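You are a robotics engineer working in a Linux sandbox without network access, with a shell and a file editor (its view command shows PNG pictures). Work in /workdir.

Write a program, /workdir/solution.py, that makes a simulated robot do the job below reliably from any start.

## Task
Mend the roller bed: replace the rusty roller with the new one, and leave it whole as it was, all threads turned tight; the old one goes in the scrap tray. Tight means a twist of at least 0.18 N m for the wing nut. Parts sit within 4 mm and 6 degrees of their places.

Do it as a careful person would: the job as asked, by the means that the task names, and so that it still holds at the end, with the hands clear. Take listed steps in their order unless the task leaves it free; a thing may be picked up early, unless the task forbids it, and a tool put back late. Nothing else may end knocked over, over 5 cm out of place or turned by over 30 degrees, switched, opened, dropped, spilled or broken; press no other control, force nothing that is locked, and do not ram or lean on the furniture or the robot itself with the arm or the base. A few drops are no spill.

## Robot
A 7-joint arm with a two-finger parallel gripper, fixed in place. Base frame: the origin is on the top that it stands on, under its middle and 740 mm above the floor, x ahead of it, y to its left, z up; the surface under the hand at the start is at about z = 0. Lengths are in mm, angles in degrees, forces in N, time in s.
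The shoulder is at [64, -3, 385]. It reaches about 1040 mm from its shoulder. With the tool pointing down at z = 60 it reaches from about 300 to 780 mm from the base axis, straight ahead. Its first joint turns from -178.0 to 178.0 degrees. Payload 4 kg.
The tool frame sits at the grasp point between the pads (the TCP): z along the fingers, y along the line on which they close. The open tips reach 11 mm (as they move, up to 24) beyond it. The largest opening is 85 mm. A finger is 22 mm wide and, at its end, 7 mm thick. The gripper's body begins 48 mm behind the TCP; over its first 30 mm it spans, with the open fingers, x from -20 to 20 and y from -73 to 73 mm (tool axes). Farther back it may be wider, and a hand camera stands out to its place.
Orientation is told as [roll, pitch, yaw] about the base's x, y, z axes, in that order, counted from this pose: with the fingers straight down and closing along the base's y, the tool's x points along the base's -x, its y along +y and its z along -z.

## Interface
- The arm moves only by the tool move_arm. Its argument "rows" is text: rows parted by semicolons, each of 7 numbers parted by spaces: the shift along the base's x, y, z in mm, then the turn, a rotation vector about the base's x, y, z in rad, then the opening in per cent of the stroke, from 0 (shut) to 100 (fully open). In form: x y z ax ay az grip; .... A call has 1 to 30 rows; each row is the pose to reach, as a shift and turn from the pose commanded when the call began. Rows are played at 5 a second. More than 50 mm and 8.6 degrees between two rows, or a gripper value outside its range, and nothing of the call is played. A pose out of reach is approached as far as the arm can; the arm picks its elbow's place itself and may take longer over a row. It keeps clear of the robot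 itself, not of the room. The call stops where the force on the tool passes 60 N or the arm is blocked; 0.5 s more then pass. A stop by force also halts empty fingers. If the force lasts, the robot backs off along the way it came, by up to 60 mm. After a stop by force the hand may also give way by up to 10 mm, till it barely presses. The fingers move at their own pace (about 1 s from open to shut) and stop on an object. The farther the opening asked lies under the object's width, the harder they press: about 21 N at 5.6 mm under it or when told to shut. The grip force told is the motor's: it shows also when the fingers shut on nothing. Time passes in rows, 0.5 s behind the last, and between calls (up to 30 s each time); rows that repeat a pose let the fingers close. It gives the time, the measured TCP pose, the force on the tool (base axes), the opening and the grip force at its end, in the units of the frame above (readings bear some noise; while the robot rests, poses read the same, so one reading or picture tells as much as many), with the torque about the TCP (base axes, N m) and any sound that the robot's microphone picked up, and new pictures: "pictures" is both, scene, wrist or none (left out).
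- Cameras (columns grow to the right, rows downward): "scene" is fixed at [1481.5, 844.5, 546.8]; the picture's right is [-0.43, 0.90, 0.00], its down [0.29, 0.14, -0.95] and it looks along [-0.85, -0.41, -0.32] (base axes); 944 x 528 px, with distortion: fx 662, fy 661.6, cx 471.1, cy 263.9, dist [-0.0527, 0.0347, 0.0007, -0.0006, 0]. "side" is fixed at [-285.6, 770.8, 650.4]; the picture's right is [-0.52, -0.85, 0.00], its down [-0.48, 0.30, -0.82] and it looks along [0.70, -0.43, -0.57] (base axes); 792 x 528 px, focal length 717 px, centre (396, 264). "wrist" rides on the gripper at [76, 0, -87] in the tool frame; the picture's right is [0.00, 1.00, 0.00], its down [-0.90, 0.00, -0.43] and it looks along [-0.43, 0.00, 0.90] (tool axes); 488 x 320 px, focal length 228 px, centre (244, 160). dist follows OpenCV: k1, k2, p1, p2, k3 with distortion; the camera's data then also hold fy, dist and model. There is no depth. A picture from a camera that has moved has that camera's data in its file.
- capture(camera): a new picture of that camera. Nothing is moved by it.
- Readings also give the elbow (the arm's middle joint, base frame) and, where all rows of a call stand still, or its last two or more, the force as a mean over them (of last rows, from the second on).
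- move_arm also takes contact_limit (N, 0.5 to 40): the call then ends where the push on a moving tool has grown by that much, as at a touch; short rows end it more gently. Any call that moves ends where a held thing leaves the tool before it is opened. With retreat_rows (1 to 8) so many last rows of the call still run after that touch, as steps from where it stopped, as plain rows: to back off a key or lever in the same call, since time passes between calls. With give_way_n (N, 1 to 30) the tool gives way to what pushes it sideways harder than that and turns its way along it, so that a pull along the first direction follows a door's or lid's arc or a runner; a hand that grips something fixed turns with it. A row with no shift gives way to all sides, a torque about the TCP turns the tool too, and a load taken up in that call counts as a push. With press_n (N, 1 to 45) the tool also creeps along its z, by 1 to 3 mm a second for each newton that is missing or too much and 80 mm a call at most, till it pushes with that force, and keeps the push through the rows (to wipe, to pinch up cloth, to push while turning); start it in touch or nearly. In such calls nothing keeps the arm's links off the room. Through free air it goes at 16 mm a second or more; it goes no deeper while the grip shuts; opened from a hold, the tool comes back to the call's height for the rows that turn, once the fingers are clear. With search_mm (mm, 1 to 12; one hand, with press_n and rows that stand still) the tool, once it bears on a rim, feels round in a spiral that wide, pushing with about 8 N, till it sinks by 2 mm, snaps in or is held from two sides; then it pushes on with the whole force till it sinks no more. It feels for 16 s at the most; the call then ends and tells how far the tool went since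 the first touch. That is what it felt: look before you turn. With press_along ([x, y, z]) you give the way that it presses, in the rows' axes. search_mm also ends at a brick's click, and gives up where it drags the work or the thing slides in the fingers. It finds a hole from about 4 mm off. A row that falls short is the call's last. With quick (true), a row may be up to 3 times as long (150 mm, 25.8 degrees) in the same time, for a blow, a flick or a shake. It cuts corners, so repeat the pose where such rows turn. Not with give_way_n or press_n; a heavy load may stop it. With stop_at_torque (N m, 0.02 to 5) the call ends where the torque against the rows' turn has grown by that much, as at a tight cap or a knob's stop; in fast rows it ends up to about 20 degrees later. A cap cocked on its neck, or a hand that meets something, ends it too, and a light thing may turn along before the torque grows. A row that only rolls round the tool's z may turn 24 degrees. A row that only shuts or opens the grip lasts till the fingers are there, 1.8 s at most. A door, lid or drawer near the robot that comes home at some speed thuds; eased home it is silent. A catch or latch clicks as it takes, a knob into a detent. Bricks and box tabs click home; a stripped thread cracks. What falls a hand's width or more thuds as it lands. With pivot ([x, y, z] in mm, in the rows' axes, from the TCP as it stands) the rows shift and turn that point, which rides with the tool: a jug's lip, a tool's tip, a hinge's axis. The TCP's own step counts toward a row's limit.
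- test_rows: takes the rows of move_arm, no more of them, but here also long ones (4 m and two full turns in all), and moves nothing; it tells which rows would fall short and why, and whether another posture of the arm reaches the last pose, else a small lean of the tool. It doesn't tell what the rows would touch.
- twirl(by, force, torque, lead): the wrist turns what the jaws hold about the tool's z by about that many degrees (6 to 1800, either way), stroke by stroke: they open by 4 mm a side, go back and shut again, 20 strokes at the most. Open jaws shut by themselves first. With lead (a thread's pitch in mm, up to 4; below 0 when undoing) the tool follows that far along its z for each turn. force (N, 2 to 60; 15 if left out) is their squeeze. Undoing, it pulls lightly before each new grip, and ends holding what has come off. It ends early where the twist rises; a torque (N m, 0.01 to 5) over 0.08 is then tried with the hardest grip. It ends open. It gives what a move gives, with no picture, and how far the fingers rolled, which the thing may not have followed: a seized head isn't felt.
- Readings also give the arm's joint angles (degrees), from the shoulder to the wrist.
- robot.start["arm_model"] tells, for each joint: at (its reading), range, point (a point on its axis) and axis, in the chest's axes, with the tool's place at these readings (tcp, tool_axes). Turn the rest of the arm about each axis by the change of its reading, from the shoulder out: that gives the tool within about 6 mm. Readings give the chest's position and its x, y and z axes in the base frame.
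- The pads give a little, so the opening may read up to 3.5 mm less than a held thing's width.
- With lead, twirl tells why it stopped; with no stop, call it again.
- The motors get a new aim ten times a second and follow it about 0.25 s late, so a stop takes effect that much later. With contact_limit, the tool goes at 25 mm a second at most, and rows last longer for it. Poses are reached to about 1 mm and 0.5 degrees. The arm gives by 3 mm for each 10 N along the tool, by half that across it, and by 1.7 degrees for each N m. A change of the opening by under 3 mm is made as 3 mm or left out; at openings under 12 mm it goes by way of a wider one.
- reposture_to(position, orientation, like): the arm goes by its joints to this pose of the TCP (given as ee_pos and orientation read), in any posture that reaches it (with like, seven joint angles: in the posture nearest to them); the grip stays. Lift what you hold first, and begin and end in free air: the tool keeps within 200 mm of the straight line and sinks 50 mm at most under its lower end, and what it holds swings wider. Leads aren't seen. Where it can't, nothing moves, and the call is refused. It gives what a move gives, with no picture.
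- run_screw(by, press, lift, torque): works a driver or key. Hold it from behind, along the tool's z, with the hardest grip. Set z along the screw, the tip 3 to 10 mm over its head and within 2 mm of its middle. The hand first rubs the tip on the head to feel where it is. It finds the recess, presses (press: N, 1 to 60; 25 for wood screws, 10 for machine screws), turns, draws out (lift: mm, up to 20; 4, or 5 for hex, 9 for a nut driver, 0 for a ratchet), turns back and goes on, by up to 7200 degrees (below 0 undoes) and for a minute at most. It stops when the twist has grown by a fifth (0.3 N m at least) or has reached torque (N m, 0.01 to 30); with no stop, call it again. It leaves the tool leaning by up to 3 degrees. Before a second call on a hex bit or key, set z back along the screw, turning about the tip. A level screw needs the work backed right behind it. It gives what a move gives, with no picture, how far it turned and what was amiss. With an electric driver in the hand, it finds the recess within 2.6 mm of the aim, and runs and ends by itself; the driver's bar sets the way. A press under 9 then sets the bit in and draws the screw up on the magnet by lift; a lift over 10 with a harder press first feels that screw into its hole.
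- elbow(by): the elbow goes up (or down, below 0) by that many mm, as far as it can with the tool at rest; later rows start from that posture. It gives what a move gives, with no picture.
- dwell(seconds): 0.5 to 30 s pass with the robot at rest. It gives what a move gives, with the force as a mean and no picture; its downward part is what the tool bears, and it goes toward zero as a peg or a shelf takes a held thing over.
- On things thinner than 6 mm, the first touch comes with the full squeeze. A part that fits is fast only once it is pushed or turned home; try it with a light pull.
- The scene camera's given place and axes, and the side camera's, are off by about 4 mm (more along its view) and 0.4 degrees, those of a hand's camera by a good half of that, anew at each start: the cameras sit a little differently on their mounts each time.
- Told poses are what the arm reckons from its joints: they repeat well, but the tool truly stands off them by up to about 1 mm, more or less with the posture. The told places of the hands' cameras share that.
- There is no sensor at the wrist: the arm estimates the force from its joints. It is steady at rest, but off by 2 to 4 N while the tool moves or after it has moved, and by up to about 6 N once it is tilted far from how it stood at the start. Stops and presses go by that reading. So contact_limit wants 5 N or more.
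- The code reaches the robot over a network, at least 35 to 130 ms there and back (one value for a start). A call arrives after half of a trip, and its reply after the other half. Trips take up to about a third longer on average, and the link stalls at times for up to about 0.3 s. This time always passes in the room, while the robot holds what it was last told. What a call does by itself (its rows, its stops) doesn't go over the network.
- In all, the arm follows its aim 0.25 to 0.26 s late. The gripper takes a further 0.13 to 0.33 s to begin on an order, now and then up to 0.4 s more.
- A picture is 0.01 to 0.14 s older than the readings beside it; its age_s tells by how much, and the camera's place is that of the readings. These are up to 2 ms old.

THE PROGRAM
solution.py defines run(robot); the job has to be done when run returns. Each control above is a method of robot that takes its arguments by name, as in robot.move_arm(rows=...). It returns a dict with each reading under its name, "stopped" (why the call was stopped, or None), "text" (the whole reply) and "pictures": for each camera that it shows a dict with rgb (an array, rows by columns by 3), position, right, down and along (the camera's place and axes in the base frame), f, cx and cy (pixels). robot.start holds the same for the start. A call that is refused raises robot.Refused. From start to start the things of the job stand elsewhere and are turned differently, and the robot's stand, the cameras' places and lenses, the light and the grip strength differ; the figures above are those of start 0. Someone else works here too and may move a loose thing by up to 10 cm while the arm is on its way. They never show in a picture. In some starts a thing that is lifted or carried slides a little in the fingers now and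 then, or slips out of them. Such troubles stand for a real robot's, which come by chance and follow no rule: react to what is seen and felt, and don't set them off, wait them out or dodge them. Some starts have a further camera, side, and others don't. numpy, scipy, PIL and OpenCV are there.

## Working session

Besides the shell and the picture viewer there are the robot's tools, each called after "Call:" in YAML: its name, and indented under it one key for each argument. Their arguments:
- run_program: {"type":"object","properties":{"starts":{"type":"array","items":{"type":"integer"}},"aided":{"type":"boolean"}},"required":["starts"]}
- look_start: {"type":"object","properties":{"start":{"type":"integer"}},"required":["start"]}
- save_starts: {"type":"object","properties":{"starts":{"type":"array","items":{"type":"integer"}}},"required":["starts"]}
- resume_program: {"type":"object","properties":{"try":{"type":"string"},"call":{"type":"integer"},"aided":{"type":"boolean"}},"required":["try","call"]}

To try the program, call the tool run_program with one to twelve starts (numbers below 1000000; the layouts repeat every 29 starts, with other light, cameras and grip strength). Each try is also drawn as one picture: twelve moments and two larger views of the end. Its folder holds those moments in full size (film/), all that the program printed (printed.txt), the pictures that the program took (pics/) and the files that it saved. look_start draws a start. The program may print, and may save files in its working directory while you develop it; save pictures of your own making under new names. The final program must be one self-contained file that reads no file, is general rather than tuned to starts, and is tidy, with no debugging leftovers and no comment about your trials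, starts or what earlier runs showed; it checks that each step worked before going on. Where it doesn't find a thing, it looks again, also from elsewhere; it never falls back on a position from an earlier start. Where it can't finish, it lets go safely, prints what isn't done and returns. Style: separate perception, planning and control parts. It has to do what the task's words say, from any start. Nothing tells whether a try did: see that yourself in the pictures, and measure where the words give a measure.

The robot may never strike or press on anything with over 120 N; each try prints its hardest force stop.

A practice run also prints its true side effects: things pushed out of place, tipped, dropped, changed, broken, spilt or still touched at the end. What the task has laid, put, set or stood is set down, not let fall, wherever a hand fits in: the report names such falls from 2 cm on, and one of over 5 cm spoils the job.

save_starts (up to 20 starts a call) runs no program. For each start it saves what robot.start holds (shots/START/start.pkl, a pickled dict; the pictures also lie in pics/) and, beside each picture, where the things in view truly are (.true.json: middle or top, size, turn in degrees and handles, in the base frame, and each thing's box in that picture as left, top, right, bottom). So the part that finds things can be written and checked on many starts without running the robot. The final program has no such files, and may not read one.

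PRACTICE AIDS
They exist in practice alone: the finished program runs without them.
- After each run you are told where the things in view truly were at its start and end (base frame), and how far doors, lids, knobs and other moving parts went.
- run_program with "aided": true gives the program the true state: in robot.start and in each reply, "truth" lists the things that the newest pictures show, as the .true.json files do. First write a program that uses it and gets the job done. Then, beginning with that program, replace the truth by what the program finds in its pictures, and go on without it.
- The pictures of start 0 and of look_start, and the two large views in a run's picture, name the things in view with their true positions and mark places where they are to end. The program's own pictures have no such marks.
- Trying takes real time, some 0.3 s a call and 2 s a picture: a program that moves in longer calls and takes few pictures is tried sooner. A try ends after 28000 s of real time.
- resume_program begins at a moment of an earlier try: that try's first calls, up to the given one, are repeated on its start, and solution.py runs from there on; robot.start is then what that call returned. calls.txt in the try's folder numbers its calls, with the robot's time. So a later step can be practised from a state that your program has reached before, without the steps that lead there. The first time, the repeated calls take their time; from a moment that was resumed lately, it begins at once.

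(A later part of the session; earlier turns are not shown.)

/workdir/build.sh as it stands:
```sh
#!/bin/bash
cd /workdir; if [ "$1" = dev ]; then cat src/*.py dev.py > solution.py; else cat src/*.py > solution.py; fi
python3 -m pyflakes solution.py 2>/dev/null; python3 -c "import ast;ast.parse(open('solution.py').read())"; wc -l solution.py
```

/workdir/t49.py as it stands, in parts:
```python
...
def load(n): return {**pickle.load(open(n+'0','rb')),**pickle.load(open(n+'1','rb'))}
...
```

```bash
cd /workdir && for r in 062 063 064 065 066 067 068; do echo $r $(ls -d runs/${r}_* | wc -l) $(grep -l "locate rusty" runs/${r}_*/log.txt | wc -l); done; for r in 068_start270 068_start272 068_start274 068_start275 067_start258 067_start255; do grep -A9 "> lay_in_tray" runs/$r/log.txt | grep -v "^ *>\|!" | tail -3| cut -c1-200; grep -A1 "locate rusty" runs/$r/log.txt | tail -1; echo; done; grep -A40 "> locate bridge" runs/068_start275/log.txt | head -40 | cut -c1-200
```

```text
062 12 2
063 6 0
064 6 0
065 12 2
066 12 2
067 12 2
068 12 4
    inspect #265 True q0.86 [-4.3 -0.9 14.2][  0.1  -0.  179.8] ERR [-1.6  0.9  0.7] yaw -0.6 tilt 39
    inspect #267 True q0.92 [-3.8 -0.5 16. ][ -1.3   0.  179.9] ERR [-0.1  0.4 -0.9] yaw -0.6 tilt 39
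  =  [974.6  48.6  20.5][  0.   -0.4 107.9] ERR [-0.4  0.6 -2.5] yaw -0.1 tilt 37
  =  [974.6  48.6  20.5][  0.   -0.4 107.9] ERR [-0.4  0.6 -2.5] yaw -0.1 tilt 37

    inspect #253 True q0.85 [-6.8  1.  12.5][ 0.  13.1 -0. ] ERR [ 1.1 -1.   0.2] yaw -1.8 tilt 33
    inspect #255 True q0.79 [-6.5  0.8 14.6][0.  9.3 0.1] ERR [ 1.3  0.3 -1.1] yaw 2.8 tilt 33
  =  [598.1 693.8  19.9][  0.    0.1 117.5] ERR [ 1.1 -0.2 -3.1] yaw -0.5 tilt 64
  =  [598.1 693.8  19.9][  0.    0.1 117.5] ERR [ 1.1 -0.2 -3.1] yaw -0.5 tilt 64

    inspect #268 True q0.80 [-9.1  0.  13.1][ -35.2    0.5 -176.3] ERR [ 0.3  0.7 -0.2] yaw 2.4 tilt 30
    inspect #270 True q0.84 [-10.2  -0.2  14.7][ 29.6  -0.5 177.5] ERR [ 1.   0.  -1.7] yaw -1.9 tilt 30
  =  [ 567.7 -710.5   20.8][ 0.  -1.  75.2] ERR [ 0.7 -0.5 -2.2] yaw 0.2 tilt 63
  =  [ 567.7 -710.5   20.8][ 0.  -1.  75.2] ERR [ 0.7 -0.5 -2.2] yaw 0.2 tilt 63

    inspect #261 True q0.88 [-4.8  1.3 14.9][0.  2.6 0.2] ERR [1.7 0.5 0.4] yaw -1.5 tilt 36
    inspect #263 True q0.85 [-3.8  0.9 16.1][ 0.  -0.3  0.2] ERR [ 0.6  0.8 -0.3] yaw 2.0 tilt 36
  =  [500.9 754.1  19.9][  0.    0.1 164.1] ERR [-0.1  0.1 -3.1] yaw 0.1 tilt 8
  =  [500.9 754.1  19.9][  0.    0.1 164.1] ERR [-0.1  0.1 -3.1] yaw 0.1 tilt 8

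    inspect #261 True q0.89 [-4.3 -0.9 12.9][-0.2 -0.3  0.2] ERR [-1.5 -1.6  0.8] yaw -0.4 tilt 32
    inspect #263 True q0.96 [-4.5 -0.7 14.5][-0.2 -0.7  0. ] ERR [-1.1 -1.2 -0.7] yaw 0.7 tilt 32
  =  [677.5 595.5  20.5][  0.    0.3 107.3] ERR [-0.5 -1.5 -2.5] yaw 0.3 tilt 8
  =  [677.5 595.5  20.5][  0.    0.3 107.3] ERR [-0.5 -1.5 -2.5] yaw 0.3 tilt 8

    inspect #287 True q0.84 [-6.6  0.3 14.2][0.  9.7 0. ] ERR [-1.1 -0.6 -0.1] yaw 0.4 tilt 17
    inspect #289 True q0.82 [-6.7  0.8 16.7][-0.  10.2 -0. ] ERR [ 0.5 -1.6 -2. ] yaw 0.1 tilt 18
  =  [ 708.7 -472.6   22.3][ 0.   1.1 20.3] ERR [-0.3 -0.6 -0.7] yaw 0.3 tilt 63
  =  [ 708.7 -472.6   22.3][ 0.   1.1 20.3] ERR [-0.3 -0.6 -0.7] yaw 0.3 tilt 63

> locate bridge #364
  =  [-39.7 285.8  -0.1][   0.     0.  -160.7] ERR [ 0.3  0.8 -0.1] yaw 0.3 tilt 0
> fit bridge #373
  > take bridge #373
    still_there #385 True q0.67 [-39.5 284.8  -0.3][   0.     0.  -160.7] ERR [ 0.5 -0.2 -0.3] yaw 0.3 tilt 0
    still_there #388 False q0.40 [-39.5 284.8  -0.3][   0.     0.  -160.7] ERR [ 0.5 -0.2 -0.3] yaw 0.3 tilt 0
    ! Lost('the bridge is not where it should be')
  ! Lost('the bridge is not where it should be')
> back_off  #388
> locate bridge #389
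  =  [-39.4 285.7   0.1][   0.     0.  -160.6] ERR [0.6 0.7 0.1] yaw 0.4 tilt 0
> fit bridge #398
  > take bridge #398
    still_there #408 True q1.00 [-39.6 285.7  -0.1][   0.     0.  -160.6] ERR [ 0.4  0.7 -0.1] yaw 0.4 tilt 0
    still_there #411 True q1.00 [-39.7 285.8  -0.2][   0.     0.  -160.6] ERR [ 0.3  0.8 -0.2] yaw 0.4 tilt 0
    inspect #413 True q1.00 [-25.9   0.7  25.7][-0.1 19.7 -0.1] ERR [ 0.   0.4 -0.3] yaw 0.1 tilt 0
    > lift  #413
      inspect #415 True q1.00 [-26.1   0.9  26.7][-0.1 19.5  0. ] ERR [-0.5  0.6 -1. ] yaw 0.2 tilt 0
  > insert  #415
    inspect #418 True q0.99 [-25.    1.   25.4][-0.1 18.4  0.1] ERR [ 0.9 -0.1  0.9] yaw 0.3 tilt 2
    inspect #421 True q0.92 [-25.3   1.1  26.3][-0.1 18.6  0.1] ERR [ 0.7 -0.1  0.1] yaw 0.2 tilt 0
    > let_go  #421
    = None
  > see_again bridge #423
    = q0.90 [-0.1 -0.6  0.9][ 0.  -0.1 -0.1] ERR [ 0.9 -0.2  0.8] yaw 0.2 tilt 0
> fasten wing nut #424
  > put_on  #424
    > bring  #424
      > take wing nut #424
        still_there #429 True q0.73 [455.6 346.5   0. ][  0.    0.  125.1] ERR [-0.4 -0.5 -0.1] yaw 10.1 tilt 0
        still_there #432 True q1.00 [455.4 346.1   0.1][  0.    0.  115.1] ERR [-0.6 -0.9 -0.1] yaw 0.1 tilt 0
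        inspect #434 True q0.93 [ 0.5 -0.  25.7][ -0.    0.1 169.2] ERR [-0.4 -0.7 -0.1] yaw 0.5 tilt 1
        > lift  #434
          inspect #436 True q0.97 [ 0.4 -0.1 25.7][ -0.    0.1 169.4] ERR [-0.3 -1.1 -0.5] yaw 0.7 tilt 1
      = None
    #440 t772 [371.2 335.7 144.9] F [-0.1, 0.2, 1.1] Tz 0.1 w 15.6 stopped in row 1: the force on the tool changed by as much as was asked; the commanded pose now lies on the ro 
    rises #444 False [371.  335.3 144.1]
    = None
  > tighten  #444
    grip #448 [-1.  -0.3 33.1] w15.6
```

```bash
cd /workdir && grep -n "^> " runs/068_start268/log.txt | tr '\n' ' '; grep -c "stopped" runs/068_start268/log.txt; grep "stopped" runs/068_start268/log.txt | cut -c1-110 | head -30
```

```text
1:> survey  #0 13:> remove wing nut #22 42:> remove wing nut #112 70:> remove bridge #209 82:> remove side guide #227 94:> remove side guide #245 106:> scrap rusty roller #271 119:> fit new roller #298 133:> fit side guide #320 147:> fit side guide #341 161:> fit bridge #369 175:> fasten wing nut #390 202:> fasten wing nut #477 232:> back_off  #572 10
    #109 t252 [635.4 103.1  26.4] F [-0.7, -0.9, 2.8] Tz 0.0 w 15.6 stopped in row 2: the force on the tool ch
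    #206 t439 [331.  -82.7  26.4] F [-0.4, -0.3, 3.3] Tz -0.13 w 15.6 stopped in row 2: the force on the tool 
    #224 t468 [ 469.5 -204.8   32.5] F [-0.9, -1.4, -1.0] Tz -0.05 w 31.5 stopped in row 2: the force on the t
    #242 t494 [ 547.5 -410.3   30.4] F [-0.2, 1.0, 0.9] Tz 0.01 w 23.9 stopped in row 2: the force on the tool
    #268 t533 [443.4  87.7  30.4] F [0.6, -0.5, 1.1] Tz -0.06 w 23.9 stopped in row 2: the force on the tool c
    #471 t873 [653.6  17.6 138.9] F [-0.3, 1.0, 2.2] Tz -0.16 w 15.6 stopped in row 8: the torque grew by the 
    #499 t916 [ 518.5 -116.9  152.3] F [-0.2, -0.6, 2.7] Tz -0.01 w 16.7 stopped in row 1: the force on the to
    #500 t917 [ 518.8 -117.   152.3] F [0.1, -0.9, 2.6] Tz -0.06 w 16.7 stopped in row 1: the force on the too
    #501 t919 [ 519.8 -115.8  145.6] F [-0.1, -1.4, 2.9] Tz 0.04 w 16.7 stopped in row 2: it sank and bears ag
    #565 t1057 [ 519.3 -116.8  138.4] F [-2.2, 0.6, 1.4] Tz -0.11 w 15.6 stopped in row 8: the torque grew by 
```

```bash
cd /workdir && python3 - <<'EOF'
import json,glob
f=sorted(glob.glob('shots/*/pics/*scene.true.json'))[0]
for t in json.load(open(f)) if isinstance(json.load(open(f)),list) else json.load(open(f))['things']:
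    if 'scrap' in t['name'] or 'rusty' in t['name']: print(t)
EOF
grep -A6 "> lay_in_tray" runs/068_start270/log.txt | cut -c1-160; sed -n '/^ *26[3-9]/p' runs/068_start270/calls.txt | cut -c1-200
```

```text
{'name': 'rusty roller', 'centre': [418.0, 380.0, 47.0], 'size': [38.0, 200.0, 38.0], 'yaw': 180.0, 'tilt': 0, 'foot_top_z': [28.0, 66.0], 'box': [450, 303, 524, 328]}
{'name': 'bed scrap', 'top': [128.0, 301.0, 4.0], 'size': [124.0, 254.0], 'yaw': -178.0}
{'name': 'scrap tray', 'centre': [128.0, 301.0, 20.0], 'size': [130.0, 260.0, 40.0], 'yaw': -178.0, 'tilt': 0, 'foot_top_z': [0.0, 40.0], 'box': [450, 257, 572, 299]}
  > lay_in_tray rusty roller #260
    inspect #265 True q0.86 [-4.3 -0.9 14.2][  0.1  -0.  179.8] ERR [-1.6  0.9  0.7] yaw -0.6 tilt 39
    inspect #267 True q0.92 [-3.8 -0.5 16. ][ -1.3   0.  179.9] ERR [-0.1  0.4 -0.9] yaw -0.6 tilt 39
    > let_go  #267
  > see_again rusty roller #269
    ! Lost('the rusty roller is not where it should be')
  ! Lost('the rusty roller is not where it should be')
263 518.7 s move_arm
264 519.5 s move_arm
265 520.3 s move_arm
266 522.8 s move_arm
267 523.6 s move_arm
268 525.6 s move_arm
269 526.8 s move_arm
```

```bash
cd /workdir && rm -rf src_v9 && cp -r src src_v9 && python3 unused.py; awk 'length>120{print FILENAME": "FNR}' src/*.py; ./build.sh; grep -n -i "truth\|open(\|pickle\|debug\|import " solution.py; grep -n "print(" solution.py
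```

```text
arg nut_outline eye
arg upturned_nut_outline eye
arg rest_outline eye
arg leaflet_outline eye
lines 2449 >120: 0 >130: 0 max 120
2448 solution.py
8:import contextlib
9:import copy
10:import functools
11:import heapq
12:import itertools
13:from dataclasses import dataclass
15:import cv2
16:import numpy as np
17:from scipy import ndimage
18:from scipy.spatial.transform import Rotation
2441:            print(f"Stopped: {trouble}. Not done: " + "; ".join(step[0] for step in to_do) + ".")
2443:            print("The roller bed is mended.")
```

Call:
run_program:
  starts: [400,401,402,403,404,405,406,407,408,409,410,411]

```text
start 400: the program ran to its end; ended at 1194 s after 654 calls; force stops 0; side effects: none; picture: runs/069_start400/film.png
truly, at the start (base frame, mm): roller middle [300.0, -201.0, 47.0], turned -45.0 degrees; roller middle [345.0, -246.0, 47.0], turned -45.0 degrees; new roller middle [304.0, -85.0, 19.0], turned 141.0 degrees; roller middle [436.0, -337.0, 47.0], turned -45.0 degrees; side guide middle [301.0, -336.0, 68.0], turned -45.0 degrees; side guide middle [435.0, -202.0, 68.0], turned -45.0 degrees; gauge bridge middle [368.0, -269.0, 97.0], turned -45.0 degrees; wing nut middle [301.0, -336.0, 123.0], turned -45.0 degrees; wing nut middle [435.0, -202.0, 123.0], turned -45.0 degrees; rusty roller middle [390.0, -291.0, 47.0], turned -45.0 degrees; bed scrap top [715.0, -489.0, 4.0], turned -70.0 degrees; leaflet middle [603.0, -63.0, 133.0], turned -47.0 degrees
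truly, at the end (base frame, mm): roller middle [300.0, -201.0, 47.0], turned -45.0 degrees; roller middle [345.0, -246.0, 47.0], turned -45.0 degrees; new roller middle [391.0, -291.0, 47.0], turned -45.0 degrees; roller middle [436.0, -337.0, 47.0], turned -45.0 degrees; side guide middle [301.0, -336.0, 68.0], turned -45.0 degrees; side guide middle [435.0, -202.0, 68.0], turned -45.0 degrees; gauge bridge middle [368.0, -269.0, 97.0], turned -45.0 degrees; wing nut middle [301.0, -336.0, 123.0], turned 170.0 degrees; wing nut middle [435.0, -202.0, 123.0], turned 15.0 degrees; rusty roller middle [717.0, -492.0, 23.0], turned 111.0 degrees; bed scrap top [715.0, -489.0, 4.0], turned -70.0 degrees; leaflet middle [603.0, -63.0, 133.0], turned -47.0 degrees
The roller bed is mended.

start 401: the program ran to its end; ended at 997 s after 531 calls; force stops 0; side effects: none; picture: runs/069_start401/film.png
truly, at the start (base frame, mm): roller middle [454.0, 20.0, 47.0], turned 0.0 degrees; roller middle [518.0, 20.0, 47.0], turned 0.0 degrees; new roller middle [375.0, -11.0, 19.0], turned -11.0 degrees; roller middle [646.0, 20.0, 47.0], turned 0.0 degrees; side guide middle [550.0, -75.0, 68.0], turned 0.0 degrees; side guide middle [550.0, 115.0, 68.0], turned 0.0 degrees; gauge bridge middle [550.0, 20.0, 97.0], turned 0.0 degrees; wing nut middle [550.0, -75.0, 123.0], turned 0.0 degrees; wing nut middle [550.0, 115.0, 123.0], turned 0.0 degrees; rusty roller middle [582.0, 20.0, 47.0], turned 0.0 degrees; bed scrap top [932.0, 18.0, 4.0], turned -7.0 degrees; leaflet middle [607.0, 304.0, 133.0], turned -3.0 degrees
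truly, at the end (base frame, mm): roller middle [454.0, 20.0, 47.0], turned 0.0 degrees; roller middle [518.0, 20.0, 47.0], turned 0.0 degrees; new roller middle [583.0, 20.0, 47.0], turned 0.0 degrees; roller middle [646.0, 20.0, 47.0], turned 0.0 degrees; side guide middle [551.0, -75.0, 68.0], turned 0.0 degrees; side guide middle [551.0, 115.0, 68.0], turned 0.0 degrees; gauge bridge middle [551.0, 20.0, 97.0], turned 0.0 degrees; wing nut middle [550.0, -75.0, 123.0], turned -159.0 degrees; wing nut middle [550.0, 115.0, 123.0], turned 52.0 degrees; rusty roller middle [954.0, 16.0, 23.0], turned -7.0 degrees; bed scrap top [932.0, 18.0, 4.0], turned -7.0 degrees; leaflet middle [607.0, 304.0, 133.0], turned -3.0 degrees
The roller bed is mended.

start 402: the program ran to its end; ended at 944 s after 535 calls; force stops 0; side effects: none; picture: runs/069_start402/film.png
truly, at the start (base frame, mm): roller middle [596.0, 330.0, 47.0], turned 180.0 degrees; roller middle [532.0, 330.0, 47.0], turned 180.0 degrees; new roller middle [733.0, 310.0, 27.0], turned 180.0 degrees; roller middle [404.0, 330.0, 47.0], turned 180.0 degrees; side guide middle [500.0, 425.0, 68.0], turned -180.0 degrees; side guide middle [500.0, 235.0, 68.0], turned -180.0 degrees; gauge bridge middle [500.0, 330.0, 97.0], turned -180.0 degrees; wing nut middle [500.0, 425.0, 123.0], turned -180.0 degrees; wing nut middle [500.0, 235.0, 123.0], turned -180.0 degrees; rusty roller middle [468.0, 330.0, 47.0], turned 180.0 degrees; bed scrap top [148.0, 305.0, 4.0], turned 149.0 degrees; scrap tray middle [148.0, 305.0, 20.0], turned 149.0 degrees
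truly, at the end (base frame, mm): roller middle [596.0, 330.0, 47.0], turned 180.0 degrees; roller middle [532.0, 330.0, 47.0], turned 180.0 degrees; new roller middle [469.0, 330.0, 47.0], turned 180.0 degrees; roller middle [404.0, 330.0, 47.0], turned 180.0 degrees; side guide middle [501.0, 425.0, 68.0], turned 180.0 degrees; side guide middle [501.0, 234.0, 68.0], turned -180.0 degrees; gauge bridge middle [501.0, 330.0, 97.0], turned -180.0 degrees; wing nut middle [500.0, 425.0, 123.0], turned -102.0 degrees; wing nut middle [500.0, 235.0, 123.0], turned -81.0 degrees; rusty roller middle [150.0, 312.0, 23.0], turned 149.0 degrees; bed scrap top [148.0, 305.0, 4.0], turned 149.0 degrees; scrap tray middle [148.0, 305.0, 20.0], turned 149.0 degrees
The roller bed is mended.

start 403: the program ran to its end; ended at 40 s after 20 calls; force stops 0; side effects: none; picture: runs/069_start403/film.png
truly, at the start (base frame, mm): roller middle [342.0, 229.0, 47.0], turned 45.0 degrees; roller middle [387.0, 274.0, 47.0], turned 45.0 degrees; new roller middle [276.0, 418.0, 19.0], turned 158.0 degrees; roller middle [478.0, 365.0, 47.0], turned 45.0 degrees; side guide middle [477.0, 230.0, 68.0], turned 45.0 degrees; side guide middle [343.0, 364.0, 68.0], turned 45.0 degrees; gauge bridge middle [410.0, 297.0, 97.0], turned 45.0 degrees; wing nut middle [477.0, 230.0, 123.0], turned 45.0 degrees; wing nut middle [343.0, 364.0, 123.0], turned 45.0 degrees; rusty roller middle [433.0, 320.0, 47.0], turned 45.0 degrees; bed scrap top [652.0, 588.0, 4.0], turned 18.0 degrees
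truly, at the end (base frame, mm): roller middle [342.0, 229.0, 47.0], turned 45.0 degrees; roller middle [387.0, 274.0, 47.0], turned 45.0 degrees; new roller middle [276.0, 418.0, 19.0], turned 158.0 degrees; roller middle [478.0, 365.0, 47.0], turned 45.0 degrees; side guide middle [477.0, 230.0, 68.0], turned 45.0 degrees; side guide middle [343.0, 364.0, 68.0], turned 45.0 degrees; gauge bridge middle [410.0, 297.0, 97.0], turned 45.0 degrees; wing nut middle [477.0, 230.0, 123.0], turned 45.0 degrees; wing nut middle [343.0, 364.0, 123.0], turned 45.0 degrees; rusty roller middle [433.0, 320.0, 47.0], turned 45.0 degrees; bed scrap top [652.0, 588.0, 4.0], turned 18.0 degrees; leaflet middle [98.0, 507.0, 133.0], turned 50.0 degrees; scrap tray middle [652.0, 588.0, 20.0], turned 18.0 degrees
Stopped: the hand did not get through. Not done: find the things and mend the bed.

start 404: the program ran to its end; ended at 995 s after 531 calls; force stops 0; side effects: none; picture: runs/069_start404/film.png
truly, at the start (base frame, mm): roller middle [307.0, 335.0, 47.0], turned 45.0 degrees; roller middle [352.0, 380.0, 47.0], turned 45.0 degrees; new roller middle [257.0, 274.0, 19.0], turned -132.0 degrees; roller middle [443.0, 471.0, 47.0], turned 45.0 degrees; side guide middle [442.0, 336.0, 68.0], turned 45.0 degrees; side guide middle [308.0, 470.0, 68.0], turned 45.0 degrees; gauge bridge middle [375.0, 403.0, 97.0], turned 45.0 degrees; wing nut middle [442.0, 336.0, 123.0], turned 45.0 degrees; wing nut middle [307.0, 470.0, 123.0], turned 45.0 degrees; rusty roller middle [397.0, 426.0, 47.0], turned 45.0 degrees; bed scrap top [542.0, 659.0, 4.0], turned 14.0 degrees; leaflet middle [103.0, 565.0, 133.0], turned 54.0 degrees
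truly, at the end (base frame, mm): roller middle [307.0, 335.0, 47.0], turned 45.0 degrees; roller middle [352.0, 380.0, 47.0], turned 45.0 degrees; new roller middle [397.0, 426.0, 47.0], turned -135.0 degrees; roller middle [443.0, 471.0, 47.0], turned 45.0 degrees; side guide middle [443.0, 336.0, 68.0], turned 45.0 degrees; side guide middle [308.0, 470.0, 68.0], turned 45.0 degrees; gauge bridge middle [376.0, 404.0, 97.0], turned 45.0 degrees; wing nut middle [442.0, 336.0, 123.0], turned -83.0 degrees; wing nut middle [307.0, 470.0, 123.0], turned 110.0 degrees; rusty roller middle [547.0, 652.0, 23.0], turned 14.0 degrees; bed scrap top [542.0, 659.0, 4.0], turned 14.0 degrees; leaflet middle [103.0, 565.0, 133.0], turned 54.0 degrees; scrap tray middle [542.0, 659.0, 20.0], turned 14.0 degrees
The roller bed is mended.

start 405: the program ran to its end; ended at 962 s after 531 calls; force stops 0; side effects: none; picture: runs/069_start405/film.png
truly, at the start (base frame, mm): roller middle [546.0, 380.0, 47.0], turned 180.0 degrees; roller middle [482.0, 380.0, 47.0], turned 180.0 degrees; new roller middle [683.0, 360.0, 27.0], turned 180.0 degrees; roller middle [354.0, 380.0, 47.0], turned 180.0 degrees; side guide middle [450.0, 475.0, 68.0], turned -180.0 degrees; side guide middle [450.0, 285.0, 68.0], turned -180.0 degrees; gauge bridge middle [450.0, 380.0, 97.0], turned -180.0 degrees; wing nut middle [450.0, 475.0, 123.0], turned -180.0 degrees; wing nut middle [450.0, 285.0, 123.0], turned -180.0 degrees; rusty roller middle [418.0, 380.0, 47.0], turned 180.0 degrees; bed scrap top [167.0, 325.0, 4.0], turned 170.0 degrees; leaflet middle [551.0, 94.0, 133.0], turned 173.0 degrees
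truly, at the end (base frame, mm): roller middle [546.0, 380.0, 47.0], turned 180.0 degrees; roller middle [482.0, 380.0, 47.0], turned 180.0 degrees; new roller middle [418.0, 380.0, 47.0], turned 180.0 degrees; roller middle [354.0, 380.0, 47.0], turned 180.0 degrees; side guide middle [451.0, 476.0, 68.0], turned -180.0 degrees; side guide middle [451.0, 285.0, 68.0], turned -180.0 degrees; gauge bridge middle [451.0, 381.0, 97.0], turned -180.0 degrees; wing nut middle [450.0, 475.0, 123.0], turned 145.0 degrees; wing nut middle [450.0, 285.0, 123.0], turned -101.0 degrees; rusty roller middle [165.0, 326.0, 23.0], turned 170.0 degrees; bed scrap top [167.0, 325.0, 4.0], turned 170.0 degrees; scrap tray middle [167.0, 325.0, 20.0], turned 170.0 degrees; leaflet middle [551.0, 94.0, 133.0], turned 173.0 degrees
The roller bed is mended.

start 406: the program ran to its end; ended at 1299 s after 665 calls; force stops 0; side effects: none; picture: runs/069_start406/film.png
truly, at the start (base frame, mm): roller middle [546.0, 380.0, 47.0], turned -180.0 degrees; roller middle [482.0, 380.0, 47.0], turned -180.0 degrees; new roller middle [683.0, 360.0, 27.0], turned -180.0 degrees; roller middle [354.0, 380.0, 47.0], turned -180.0 degrees; side guide middle [450.0, 475.0, 68.0], turned -180.0 degrees; side guide middle [450.0, 285.0, 68.0], turned -180.0 degrees; gauge bridge middle [450.0, 380.0, 97.0], turned -180.0 degrees; wing nut middle [450.0, 475.0, 123.0], turned -180.0 degrees; wing nut middle [450.0, 285.0, 123.0], turned -180.0 degrees; rusty roller middle [418.0, 380.0, 47.0], turned -180.0 degrees; bed scrap top [128.0, 301.0, 4.0], turned -178.0 degrees; leaflet middle [530.0, 53.0, 133.0], turned -178.0 degrees
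truly, at the end (base frame, mm): roller middle [546.0, 380.0, 47.0], turned -180.0 degrees; roller middle [482.0, 380.0, 47.0], turned -180.0 degrees; new roller middle [417.0, 381.0, 47.0], turned -180.0 degrees; roller middle [354.0, 380.0, 47.0], turned -180.0 degrees; side guide middle [451.0, 476.0, 68.0], turned -180.0 degrees; side guide middle [451.0, 285.0, 68.0], turned 180.0 degrees; gauge bridge middle [451.0, 381.0, 97.0], turned -180.0 degrees; wing nut middle [450.0, 475.0, 123.0], turned -81.0 degrees; wing nut middle [450.0, 285.0, 123.0], turned -105.0 degrees; rusty roller middle [138.0, 302.0, 23.0], turned -177.0 degrees; bed scrap top [128.0, 301.0, 4.0], turned -178.0 degrees; scrap tray middle [128.0, 301.0, 20.0], turned -178.0 degrees
The roller bed is mended.

start 407: the program ran to its end; ended at 1008 s after 559 calls; force stops 0; side effects: none; picture: runs/069_start407/film.png
truly, at the start (base frame, mm): roller middle [271.0, 371.0, 47.0], turned 45.0 degrees; roller middle [317.0, 416.0, 47.0], turned 45.0 degrees; new roller middle [161.0, 288.0, 27.0], turned 45.0 degrees; roller middle [407.0, 506.0, 47.0], turned 45.0 degrees; side guide middle [407.0, 371.0, 68.0], turned 45.0 degrees; side guide middle [272.0, 506.0, 68.0], turned 45.0 degrees; gauge bridge middle [339.0, 438.0, 97.0], turned 45.0 degrees; wing nut middle [407.0, 371.0, 123.0], turned 45.0 degrees; wing nut middle [272.0, 506.0, 123.0], turned 45.0 degrees; rusty roller middle [362.0, 461.0, 47.0], turned 45.0 degrees; bed scrap top [469.0, 721.0, 4.0], turned 20.0 degrees; leaflet middle [27.0, 558.0, 133.0], turned 41.0 degrees
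truly, at the end (base frame, mm): roller middle [271.0, 371.0, 47.0], turned 45.0 degrees; roller middle [317.0, 416.0, 47.0], turned 45.0 degrees; new roller middle [362.0, 462.0, 47.0], turned 45.0 degrees; roller middle [407.0, 506.0, 47.0], turned 45.0 degrees; side guide middle [407.0, 372.0, 68.0], turned 45.0 degrees; side guide middle [273.0, 507.0, 68.0], turned 45.0 degrees; gauge bridge middle [340.0, 439.0, 97.0], turned 45.0 degrees; wing nut middle [407.0, 371.0, 123.0], turned -85.0 degrees; wing nut middle [272.0, 506.0, 123.0], turned 116.0 degrees; rusty roller middle [476.0, 725.0, 23.0], turned 20.0 degrees; bed scrap top [469.0, 721.0, 4.0], turned 20.0 degrees; leaflet middle [27.0, 558.0, 133.0], turned 41.0 degrees; scrap tray middle [469.0, 721.0, 20.0], turned 20.0 degrees
The roller bed is mended.

start 408: the program ran to its end; ended at 993 s after 528 calls; force stops 0; side effects: none; picture: runs/069_start408/film.png
truly, at the start (base frame, mm): roller middle [655.0, -188.0, 47.0], turned 135.0 degrees; roller middle [610.0, -143.0, 47.0], turned 135.0 degrees; new roller middle [737.0, -298.0, 27.0], turned 135.0 degrees; roller middle [519.0, -52.0, 47.0], turned 135.0 degrees; side guide middle [654.0, -53.0, 68.0], turned 135.0 degrees; side guide middle [520.0, -187.0, 68.0], turned 135.0 degrees; gauge bridge middle [587.0, -120.0, 97.0], turned 135.0 degrees; wing nut middle [654.0, -53.0, 123.0], turned 135.0 degrees; wing nut middle [520.0, -187.0, 123.0], turned 135.0 degrees; rusty roller middle [564.0, -97.0, 47.0], turned 135.0 degrees; bed scrap top [323.0, 165.0, 4.0], turned 134.0 degrees; scrap tray middle [323.0, 165.0, 20.0], turned 134.0 degrees
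truly, at the end (base frame, mm): roller middle [655.0, -188.0, 47.0], turned 135.0 degrees; roller middle [610.0, -143.0, 47.0], turned 135.0 degrees; new roller middle [566.0, -97.0, 47.0], turned -45.0 degrees; roller middle [519.0, -52.0, 47.0], turned 135.0 degrees; side guide middle [655.0, -53.0, 68.0], turned 135.0 degrees; side guide middle [520.0, -188.0, 68.0], turned 135.0 degrees; gauge bridge middle [588.0, -120.0, 97.0], turned 135.0 degrees; wing nut middle [654.0, -53.0, 123.0], turned -126.0 degrees; wing nut middle [520.0, -187.0, 123.0], turned -152.0 degrees; rusty roller middle [325.0, 163.0, 23.0], turned 134.0 degrees; bed scrap top [323.0, 165.0, 4.0], turned 134.0 degrees; leaflet middle [327.0, -231.0, 133.0], turned 142.0 degrees
The roller bed is mended.

start 409: the program ran to its end; ended at 991 s after 548 calls; force stops 0; side effects: none; picture: runs/069_start409/film.png
truly, at the start (base frame, mm): roller middle [342.0, 300.0, 47.0], turned 45.0 degrees; roller middle [387.0, 345.0, 47.0], turned 45.0 degrees; new roller middle [232.0, 217.0, 27.0], turned 45.0 degrees; roller middle [478.0, 436.0, 47.0], turned 45.0 degrees; side guide middle [477.0, 301.0, 68.0], turned 45.0 degrees; side guide middle [343.0, 435.0, 68.0], turned 45.0 degrees; gauge bridge middle [410.0, 368.0, 97.0], turned 45.0 degrees; wing nut middle [477.0, 301.0, 123.0], turned 45.0 degrees; wing nut middle [343.0, 435.0, 123.0], turned 45.0 degrees; rusty roller middle [433.0, 390.0, 47.0], turned 45.0 degrees; bed scrap top [597.0, 575.0, 4.0], turned 33.0 degrees; leaflet middle [252.0, 656.0, 133.0], turned 44.0 degrees
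truly, at the end (base frame, mm): roller middle [342.0, 300.0, 47.0], turned 45.0 degrees; roller middle [387.0, 345.0, 47.0], turned 45.0 degrees; new roller middle [434.0, 390.0, 47.0], turned 45.0 degrees; roller middle [478.0, 436.0, 47.0], turned 45.0 degrees; side guide middle [478.0, 302.0, 68.0], turned 45.0 degrees; side guide middle [343.0, 436.0, 68.0], turned 45.0 degrees; gauge bridge middle [409.0, 368.0, 97.0], turned 45.0 degrees; wing nut middle [477.0, 301.0, 123.0], turned -118.0 degrees; wing nut middle [343.0, 435.0, 123.0], turned 102.0 degrees; rusty roller middle [596.0, 575.0, 23.0], turned 33.0 degrees; bed scrap top [597.0, 575.0, 4.0], turned 33.0 degrees; leaflet middle [252.0, 656.0, 133.0], turned 44.0 degrees; scrap tray middle [597.0, 575.0, 20.0], turned 33.0 degrees
The roller bed is mended.

start 410: the program ran to its end; ended at 973 s after 537 calls; force stops 0; side effects: none; picture: runs/069_start410/film.png
truly, at the start (base frame, mm): roller middle [546.0, 380.0, 47.0], turned 180.0 degrees; roller middle [482.0, 380.0, 47.0], turned 180.0 degrees; new roller middle [683.0, 360.0, 27.0], turned 180.0 degrees; roller middle [354.0, 380.0, 47.0], turned 180.0 degrees; side guide middle [450.0, 475.0, 68.0], turned -180.0 degrees; side guide middle [450.0, 285.0, 68.0], turned -180.0 degrees; gauge bridge middle [450.0, 380.0, 97.0], turned -180.0 degrees; wing nut middle [450.0, 475.0, 123.0], turned -180.0 degrees; wing nut middle [450.0, 285.0, 123.0], turned -180.0 degrees; rusty roller middle [418.0, 380.0, 47.0], turned 180.0 degrees; bed scrap top [130.0, 292.0, 4.0], turned 151.0 degrees; leaflet middle [533.0, 64.0, 133.0], turned -177.0 degrees
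truly, at the end (base frame, mm): roller middle [546.0, 380.0, 47.0], turned 180.0 degrees; roller middle [482.0, 380.0, 47.0], turned 180.0 degrees; new roller middle [418.0, 381.0, 47.0], turned -180.0 degrees; roller middle [354.0, 380.0, 47.0], turned 180.0 degrees; side guide middle [451.0, 475.0, 68.0], turned -180.0 degrees; side guide middle [450.0, 285.0, 68.0], turned -180.0 degrees; gauge bridge middle [451.0, 381.0, 97.0], turned 180.0 degrees; wing nut middle [450.0, 475.0, 123.0], turned -84.0 degrees; wing nut middle [450.0, 285.0, 123.0], turned -121.0 degrees; rusty roller middle [125.0, 313.0, 23.0], turned 152.0 degrees; bed scrap top [130.0, 292.0, 4.0], turned 151.0 degrees; scrap tray middle [130.0, 292.0, 20.0], turned 151.0 degrees; leaflet middle [533.0, 64.0, 133.0], turned -177.0 degrees
The roller bed is mended.

start 411: the program ran to its end; ended at 947 s after 529 calls; force stops 0; side effects: none; picture: runs/069_start411/film.png
truly, at the start (base frame, mm): roller middle [271.0, 371.0, 47.0], turned 45.0 degrees; roller middle [317.0, 416.0, 47.0], turned 45.0 degrees; new roller middle [161.0, 288.0, 27.0], turned 45.0 degrees; roller middle [407.0, 506.0, 47.0], turned 45.0 degrees; side guide middle [407.0, 371.0, 68.0], turned 45.0 degrees; side guide middle [272.0, 506.0, 68.0], turned 45.0 degrees; gauge bridge middle [339.0, 438.0, 97.0], turned 45.0 degrees; wing nut middle [407.0, 371.0, 123.0], turned 45.0 degrees; wing nut middle [272.0, 506.0, 123.0], turned 45.0 degrees; rusty roller middle [362.0, 461.0, 47.0], turned 45.0 degrees; bed scrap top [498.0, 649.0, 4.0], turned 44.0 degrees; leaflet middle [142.0, 677.0, 133.0], turned 52.0 degrees
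truly, at the end (base frame, mm): roller middle [271.0, 371.0, 47.0], turned 45.0 degrees; roller middle [317.0, 416.0, 47.0], turned 45.0 degrees; new roller middle [362.0, 462.0, 47.0], turned 45.0 degrees; roller middle [407.0, 506.0, 47.0], turned 45.0 degrees; side guide middle [407.0, 372.0, 68.0], turned 45.0 degrees; side guide middle [273.0, 507.0, 68.0], turned 45.0 degrees; gauge bridge middle [339.0, 439.0, 97.0], turned 45.0 degrees; wing nut middle [407.0, 371.0, 123.0], turned -85.0 degrees; wing nut middle [272.0, 506.0, 123.0], turned 97.0 degrees; rusty roller middle [501.0, 651.0, 23.0], turned 44.0 degrees; bed scrap top [498.0, 649.0, 4.0], turned 44.0 degrees; leaflet middle [142.0, 677.0, 133.0], turned 52.0 degrees; scrap tray middle [498.0, 649.0, 20.0], turned 44.0 degrees
The roller bed is mended.
```

```bash
cd /workdir; cat runs/069_start403/calls.txt; cat src/30_control.py
```

```text
1 1.3 s move_arm
2 3.9 s move_arm
3 5.2 s elbow
4 6.1 s elbow
5 7.0 s elbow
6 8.0 s elbow
7 11.1 s move_arm
8 11.9 s move_arm
9 15.5 s move_arm
10 16.3 s move_arm
11 19.7 s move_arm
12 20.5 s move_arm
13 23.9 s move_arm
14 24.7 s move_arm
15 30.7 s move_arm
16 32.9 s move_arm
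17 33.7 s move_arm
18 36.1 s move_arm
19 38.5 s move_arm
20 39.7 s move_arm


# ======================================================================================
# Control
# ======================================================================================

def tool_pose(reading):
    R = Rotation.from_euler("xyz", reading["orientation"], degrees=True).as_matrix()
    return Pose(reading["ee_pos"], R @ TOOL_DOWN)


class Arm:
    """Moves the tool to poses in the base frame. `pose` is where it is, `aim` where it was told to be."""

    STROKE, MOST_ROWS = 85.0, 30
    STILL = (np.zeros(3), np.zeros(3))

    def __init__(self, robot):
        self.robot, self.mount = robot, np.zeros(6)
        self.note(robot.start)
        self.aim, self.samples = self.pose, 1
        self.opening = min(self.width, self.STROKE)

    def note(self, reading):
        self.reading, self.pose, self.joints = reading, tool_pose(reading), reading["joint angles"]
        self.width, self.lift, self.twist = reading["gripper_width"], reading["force"][2], reading["wrist_torque"][2]

    def call(self, control, **arguments):
        try:
            self.note(control(**arguments))
        except self.robot.Refused as refusal:
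            raise Blocked(f"the robot refused a move ({refusal})") from refusal

    def play(self, steps, **options):
        """One call; steps are (shift, rotation vector) from the aim. True if the last one was reached."""
        grip = float(np.clip(100 * self.opening / self.STROKE, 0, 100))
        rows = ";".join(" ".join(f"{v:.4f}" for v in (*shift, *spin, grip)) for shift, spin in steps)
        self.call(self.robot.move_arm, rows=rows, **options)
        shift, spin = steps[-1]
        goal = Pose(self.aim.p + shift, Rotation.from_rotvec(spin).as_matrix() @ self.aim.R)
        stopped = self.reading["stopped"] or ""
        arrived = not stopped and goal.near(self.pose, 10, 5)
        if "row's line" in stopped and np.any(shift):
            goal = self.aim.toward(goal, np.dot(self.pose.p - self.aim.p, shift) / np.dot(shift, shift))
            known = goal.near(self.pose, 3, 3)
        else:
            known = arrived and "out of reach" not in self.reading["text"]
        self.aim, self.samples = (goal, self.samples) if known else (self.pose, 1)
        return arrived

    def settle(self):
        """After a move through free air: let the measured pose correct what is known of the aim."""
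        self.samples = min(self.samples + 1, 6)
        self.aim = self.aim.toward(self.pose, 1 / self.samples)

    def follow(self, poses, **options):
        """Pass through closely spaced poses. True if the last one was reached."""
        poses = list(poses)
        while poses:
            steps = []
            while poses and len(steps) < self.MOST_ROWS and (not steps or self.aim.angle(poses[0]) < 170):
                pose = poses.pop(0)
                steps.append((pose.p - self.aim.p, Rotation.from_matrix(pose.R @ self.aim.R.T).as_rotvec()))
            if not self.play(steps, **options):
                return False
        return True

    def move(self, target):
        return self.follow(line(self.aim, target))

    def rise_to(self, height):
        """Go up if the tool is lower than this. True if it is about that high then."""
        if self.aim.p[2] < height - 5:
            self.move(within_reach(self.aim.at_height(height)))
        return self.aim.p[2] > height - 20

    def feel(self, target, force):
        """Move straight and slowly, stopping at a push of this force. True if the target was reached."""
        return self.follow(line(self.aim, target), contact_limit=force)

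    def roll(self, degrees, rise=0.0, step=20.0, **options):
        """Turn the upright tool about its axis, anticlockwise from above. True if it got all the way."""
        count = int(np.ceil(abs(degrees) / step))
        return self.play([(np.array([0, 0, rise * t]), np.array([0, 0, np.radians(degrees * t)]))
                          for t in np.arange(1, count + 1) / count], **options)

    def seek_hole(self, force, spread):
        """Press down and feel round in a spiral till what is held sinks in."""
        self.play([self.STILL] * 2, press_n=force, search_mm=spread)
        self.aim, self.samples = self.pose, 0

    def raise_elbow(self, within):
        """Bring the elbow within some degrees of the upright plane through the shoulder and the wrist."""
        for _ in range(4):
            if abs(self.joints[2]) > within and bearing(self.aim.backed(WRIST_TO_TCP).p) < MAST_BEARING + 3:
                self.call(self.robot.elbow, by=100)

    def unwind(self):
        """Turn the upright hand to the middle of its range and bring the elbow up."""
        if abs(self.joints[6]) > 100:
            self.roll(-self.joints[6])
        self.raise_elbow(35)

    @property
    def wrist_flipped(self):
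        return self.joints[5] < 0

    def reposture(self, tool):
        """Go by the joints to an upright pose of the tool, in the usual posture. The hand may swing out on the way."""
        orientation = Rotation.from_matrix(tool.R @ TOOL_DOWN.T).as_euler("xyz", degrees=True)
        like = [bearing(tool.p), 20, 0, 100, 0, 60, wrist_angle(tool)]
        self.call(self.robot.reposture_to, position=tool.p.tolist(), orientation=orientation.tolist(), like=like)
        self.aim, self.samples = self.pose, 1

    def set_opening(self, opening):
        """Drive the fingers to an opening and wait till they rest; returns their width."""
        self.opening = opening
        for _ in range(3):
            before = self.width
            self.play([self.STILL])
            if abs(self.width - opening) < 3.5 or abs(self.width - before) < 0.3 or (opening == 0 and self.gripping):
                break
        return self.width

    @property
    def gripping(self):
        return self.reading["grip_force"] > 12

    def look(self):
        """What the hand camera sees past the fingers."""
        self.play([self.STILL], pictures="wrist")
        fingers = moved(finger_boxes(self.width), self.pose)
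        return View(self.reading["pictures"]["wrist"], self.mount).behind(fingers, wholly=True)

    def fixed_views(self):
        """New pictures of the cameras in the room."""
        names = [name for name in self.robot.start["pictures"] if name != "wrist"]
        return [View(self.robot.capture(camera=name)["pictures"][name]) for name in names]
```

View /workdir/runs/069_start403/film.png

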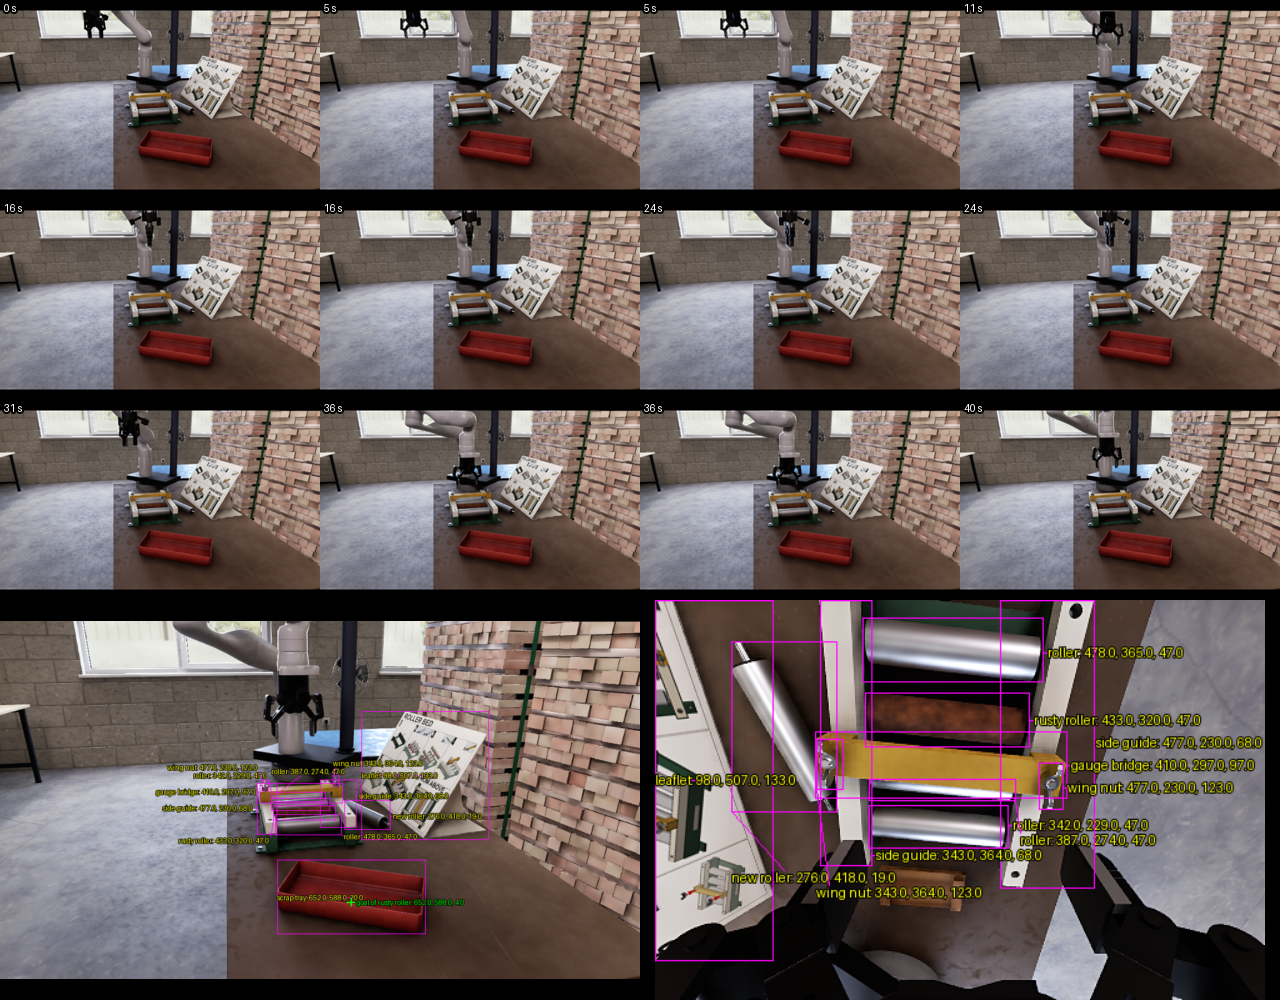

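```bash
cd /workdir && ./build.sh dev; sed -n 1,45p dev.py
```

```text
2539 solution.py


# ---- development logging ----
import time as _time, pickle as _pickle, traceback as _tb
np.set_printoptions(precision=1, suppress=True, linewidth=220)
_L = open('log.txt', 'w'); _C = open('all.txt', 'w'); _S = dict(depth=0, n=0, job=None, looks=[], ev=[])
def _log(*a): print('  ' * _S['depth'] + ' '.join(str(x) for x in a), file=_L, flush=True)
def _p(p):
    if p is None or p is False: return str(p)
    return '%s%s' % (p.p, Rotation.from_matrix(p.R).as_euler('xyz', degrees=True))
def _h(h): return 'None' if h is None else '%s%s' % (h.p, Rotation.from_matrix(TOOL_DOWN.T @ turn('z', 180) @ h.R).as_rotvec(degrees=True))
_note = Arm.note
def _note2(self, r):
    _note(self, r); _S['n'] += 1
    print('#%d t%.1f' % (_S['n'] - 1, r['t']), _p(self.pose), 'aim', _p(getattr(self, 'aim', None)), 'F', r['force'], 'T', r['wrist_torque'], 'w', self.width, np.array(r['joint angles']).round(), (r['stopped'] or '')[:60], file=_C, flush=True)
    if _S['n'] > 1 and (r['stopped'] or r.get('sounds') or r.get('sound')):
        _log('#%d t%.0f' % (_S['n'] - 1, r['t']), self.pose.p, 'F', r['force'], 'Tz', self.twist, 'w', self.width, (r['stopped'] or '')[:110], r.get('sounds') or r.get('sound') or '')
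Arm.note = _note2
_play = Arm.play
def _play2(self, *a, **k):
    r = _play(self, *a, **k)
    if not r and not self.reading['stopped']: _log('SHORT #%d' % (_S['n'] - 1), _p(self.pose), self.reading['text'][:420].replace('\n', ' | '))
    return r
Arm.play = _play2
_look = Arm.look
def _look2(self):
    v = _look(self); w = _S['job'].worker
    _S['looks'].append(dict(n=_S['n'] - 1, pic={k: x for k, x in self.reading['pictures']['wrist'].items() if k != 'rgb'}, mount=self.mount, tool=(self.pose.p, self.pose.R), width=self.width,
        truth=self.reading.get('truth'), held=w.held and w.held.kind.name, hold=w.held and (w.hold.p, w.hold.R)))
    return v
Arm.look = _look2
def _true(kind, pose):
    T = _S['job'].arm.reading.get('truth') or []
    name = {'bridge': 'gauge bridge'}.get(kind.name, kind.name)
    if kind.upright: kind, pose = kind.upright, pose @ kind.standing
    T = [t for t in T if t['name'] == name]
    if not T or pose is None: return ''
    c = pose((0, 0, 0 if kind.round else kind.boxes[0].high[2] / 2))
    t = min(T, key=lambda t: np.linalg.norm(c - t['centre']))
    return 'ERR %s yaw %.1f tilt %s' % (c - t['centre'], wrap(pose.yaw - t['yaw'] - (0 if kind in (NUT, GUIDE) else 90), 180), t['tilt'])
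def _wrap(cls, name, show=None):
    f = getattr(cls, name)
    def g(self, *a, **k):
        th = [x for x in a if isinstance(x, Thing)]
        _log('>', name, th[0].kind.name if th else '', '#%d' % (_S['n'] - 1)); _S['depth'] += 1
```

Call:
run_program:
  starts: [403]
  aided: true

```text
start 403: the program ran to its end; ended at 39 s after 20 calls; force stops 0; side effects: none; picture: runs/070_start403/film.png
truly, at the start (base frame, mm): roller middle [342.0, 229.0, 47.0], turned 45.0 degrees; roller middle [387.0, 274.0, 47.0], turned 45.0 degrees; new roller middle [276.0, 418.0, 19.0], turned 158.0 degrees; roller middle [478.0, 365.0, 47.0], turned 45.0 degrees; side guide middle [477.0, 230.0, 68.0], turned 45.0 degrees; side guide middle [343.0, 364.0, 68.0], turned 45.0 degrees; gauge bridge middle [410.0, 297.0, 97.0], turned 45.0 degrees; wing nut middle [477.0, 230.0, 123.0], turned 45.0 degrees; wing nut middle [343.0, 364.0, 123.0], turned 45.0 degrees; rusty roller middle [433.0, 320.0, 47.0], turned 45.0 degrees; bed scrap top [652.0, 588.0, 4.0], turned 18.0 degrees
truly, at the end (base frame, mm): roller middle [342.0, 229.0, 47.0], turned 45.0 degrees; roller middle [387.0, 274.0, 47.0], turned 45.0 degrees; new roller middle [276.0, 418.0, 19.0], turned 158.0 degrees; roller middle [478.0, 365.0, 47.0], turned 45.0 degrees; side guide middle [477.0, 230.0, 68.0], turned 45.0 degrees; side guide middle [343.0, 364.0, 68.0], turned 45.0 degrees; gauge bridge middle [410.0, 297.0, 97.0], turned 45.0 degrees; wing nut middle [477.0, 230.0, 123.0], turned 45.0 degrees; wing nut middle [343.0, 364.0, 123.0], turned 45.0 degrees; rusty roller middle [433.0, 320.0, 47.0], turned 45.0 degrees; bed scrap top [652.0, 588.0, 4.0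], turned 18.0 degrees; leaflet middle [98.0, 507.0, 133.0], turned 50.0 degrees; scrap tray middle [652.0, 588.0, 20.0], turned 18.0 degrees
Stopped: the hand did not get through. Not done: find the things and mend the bed.
back #18 calls 21 t 38.9
```

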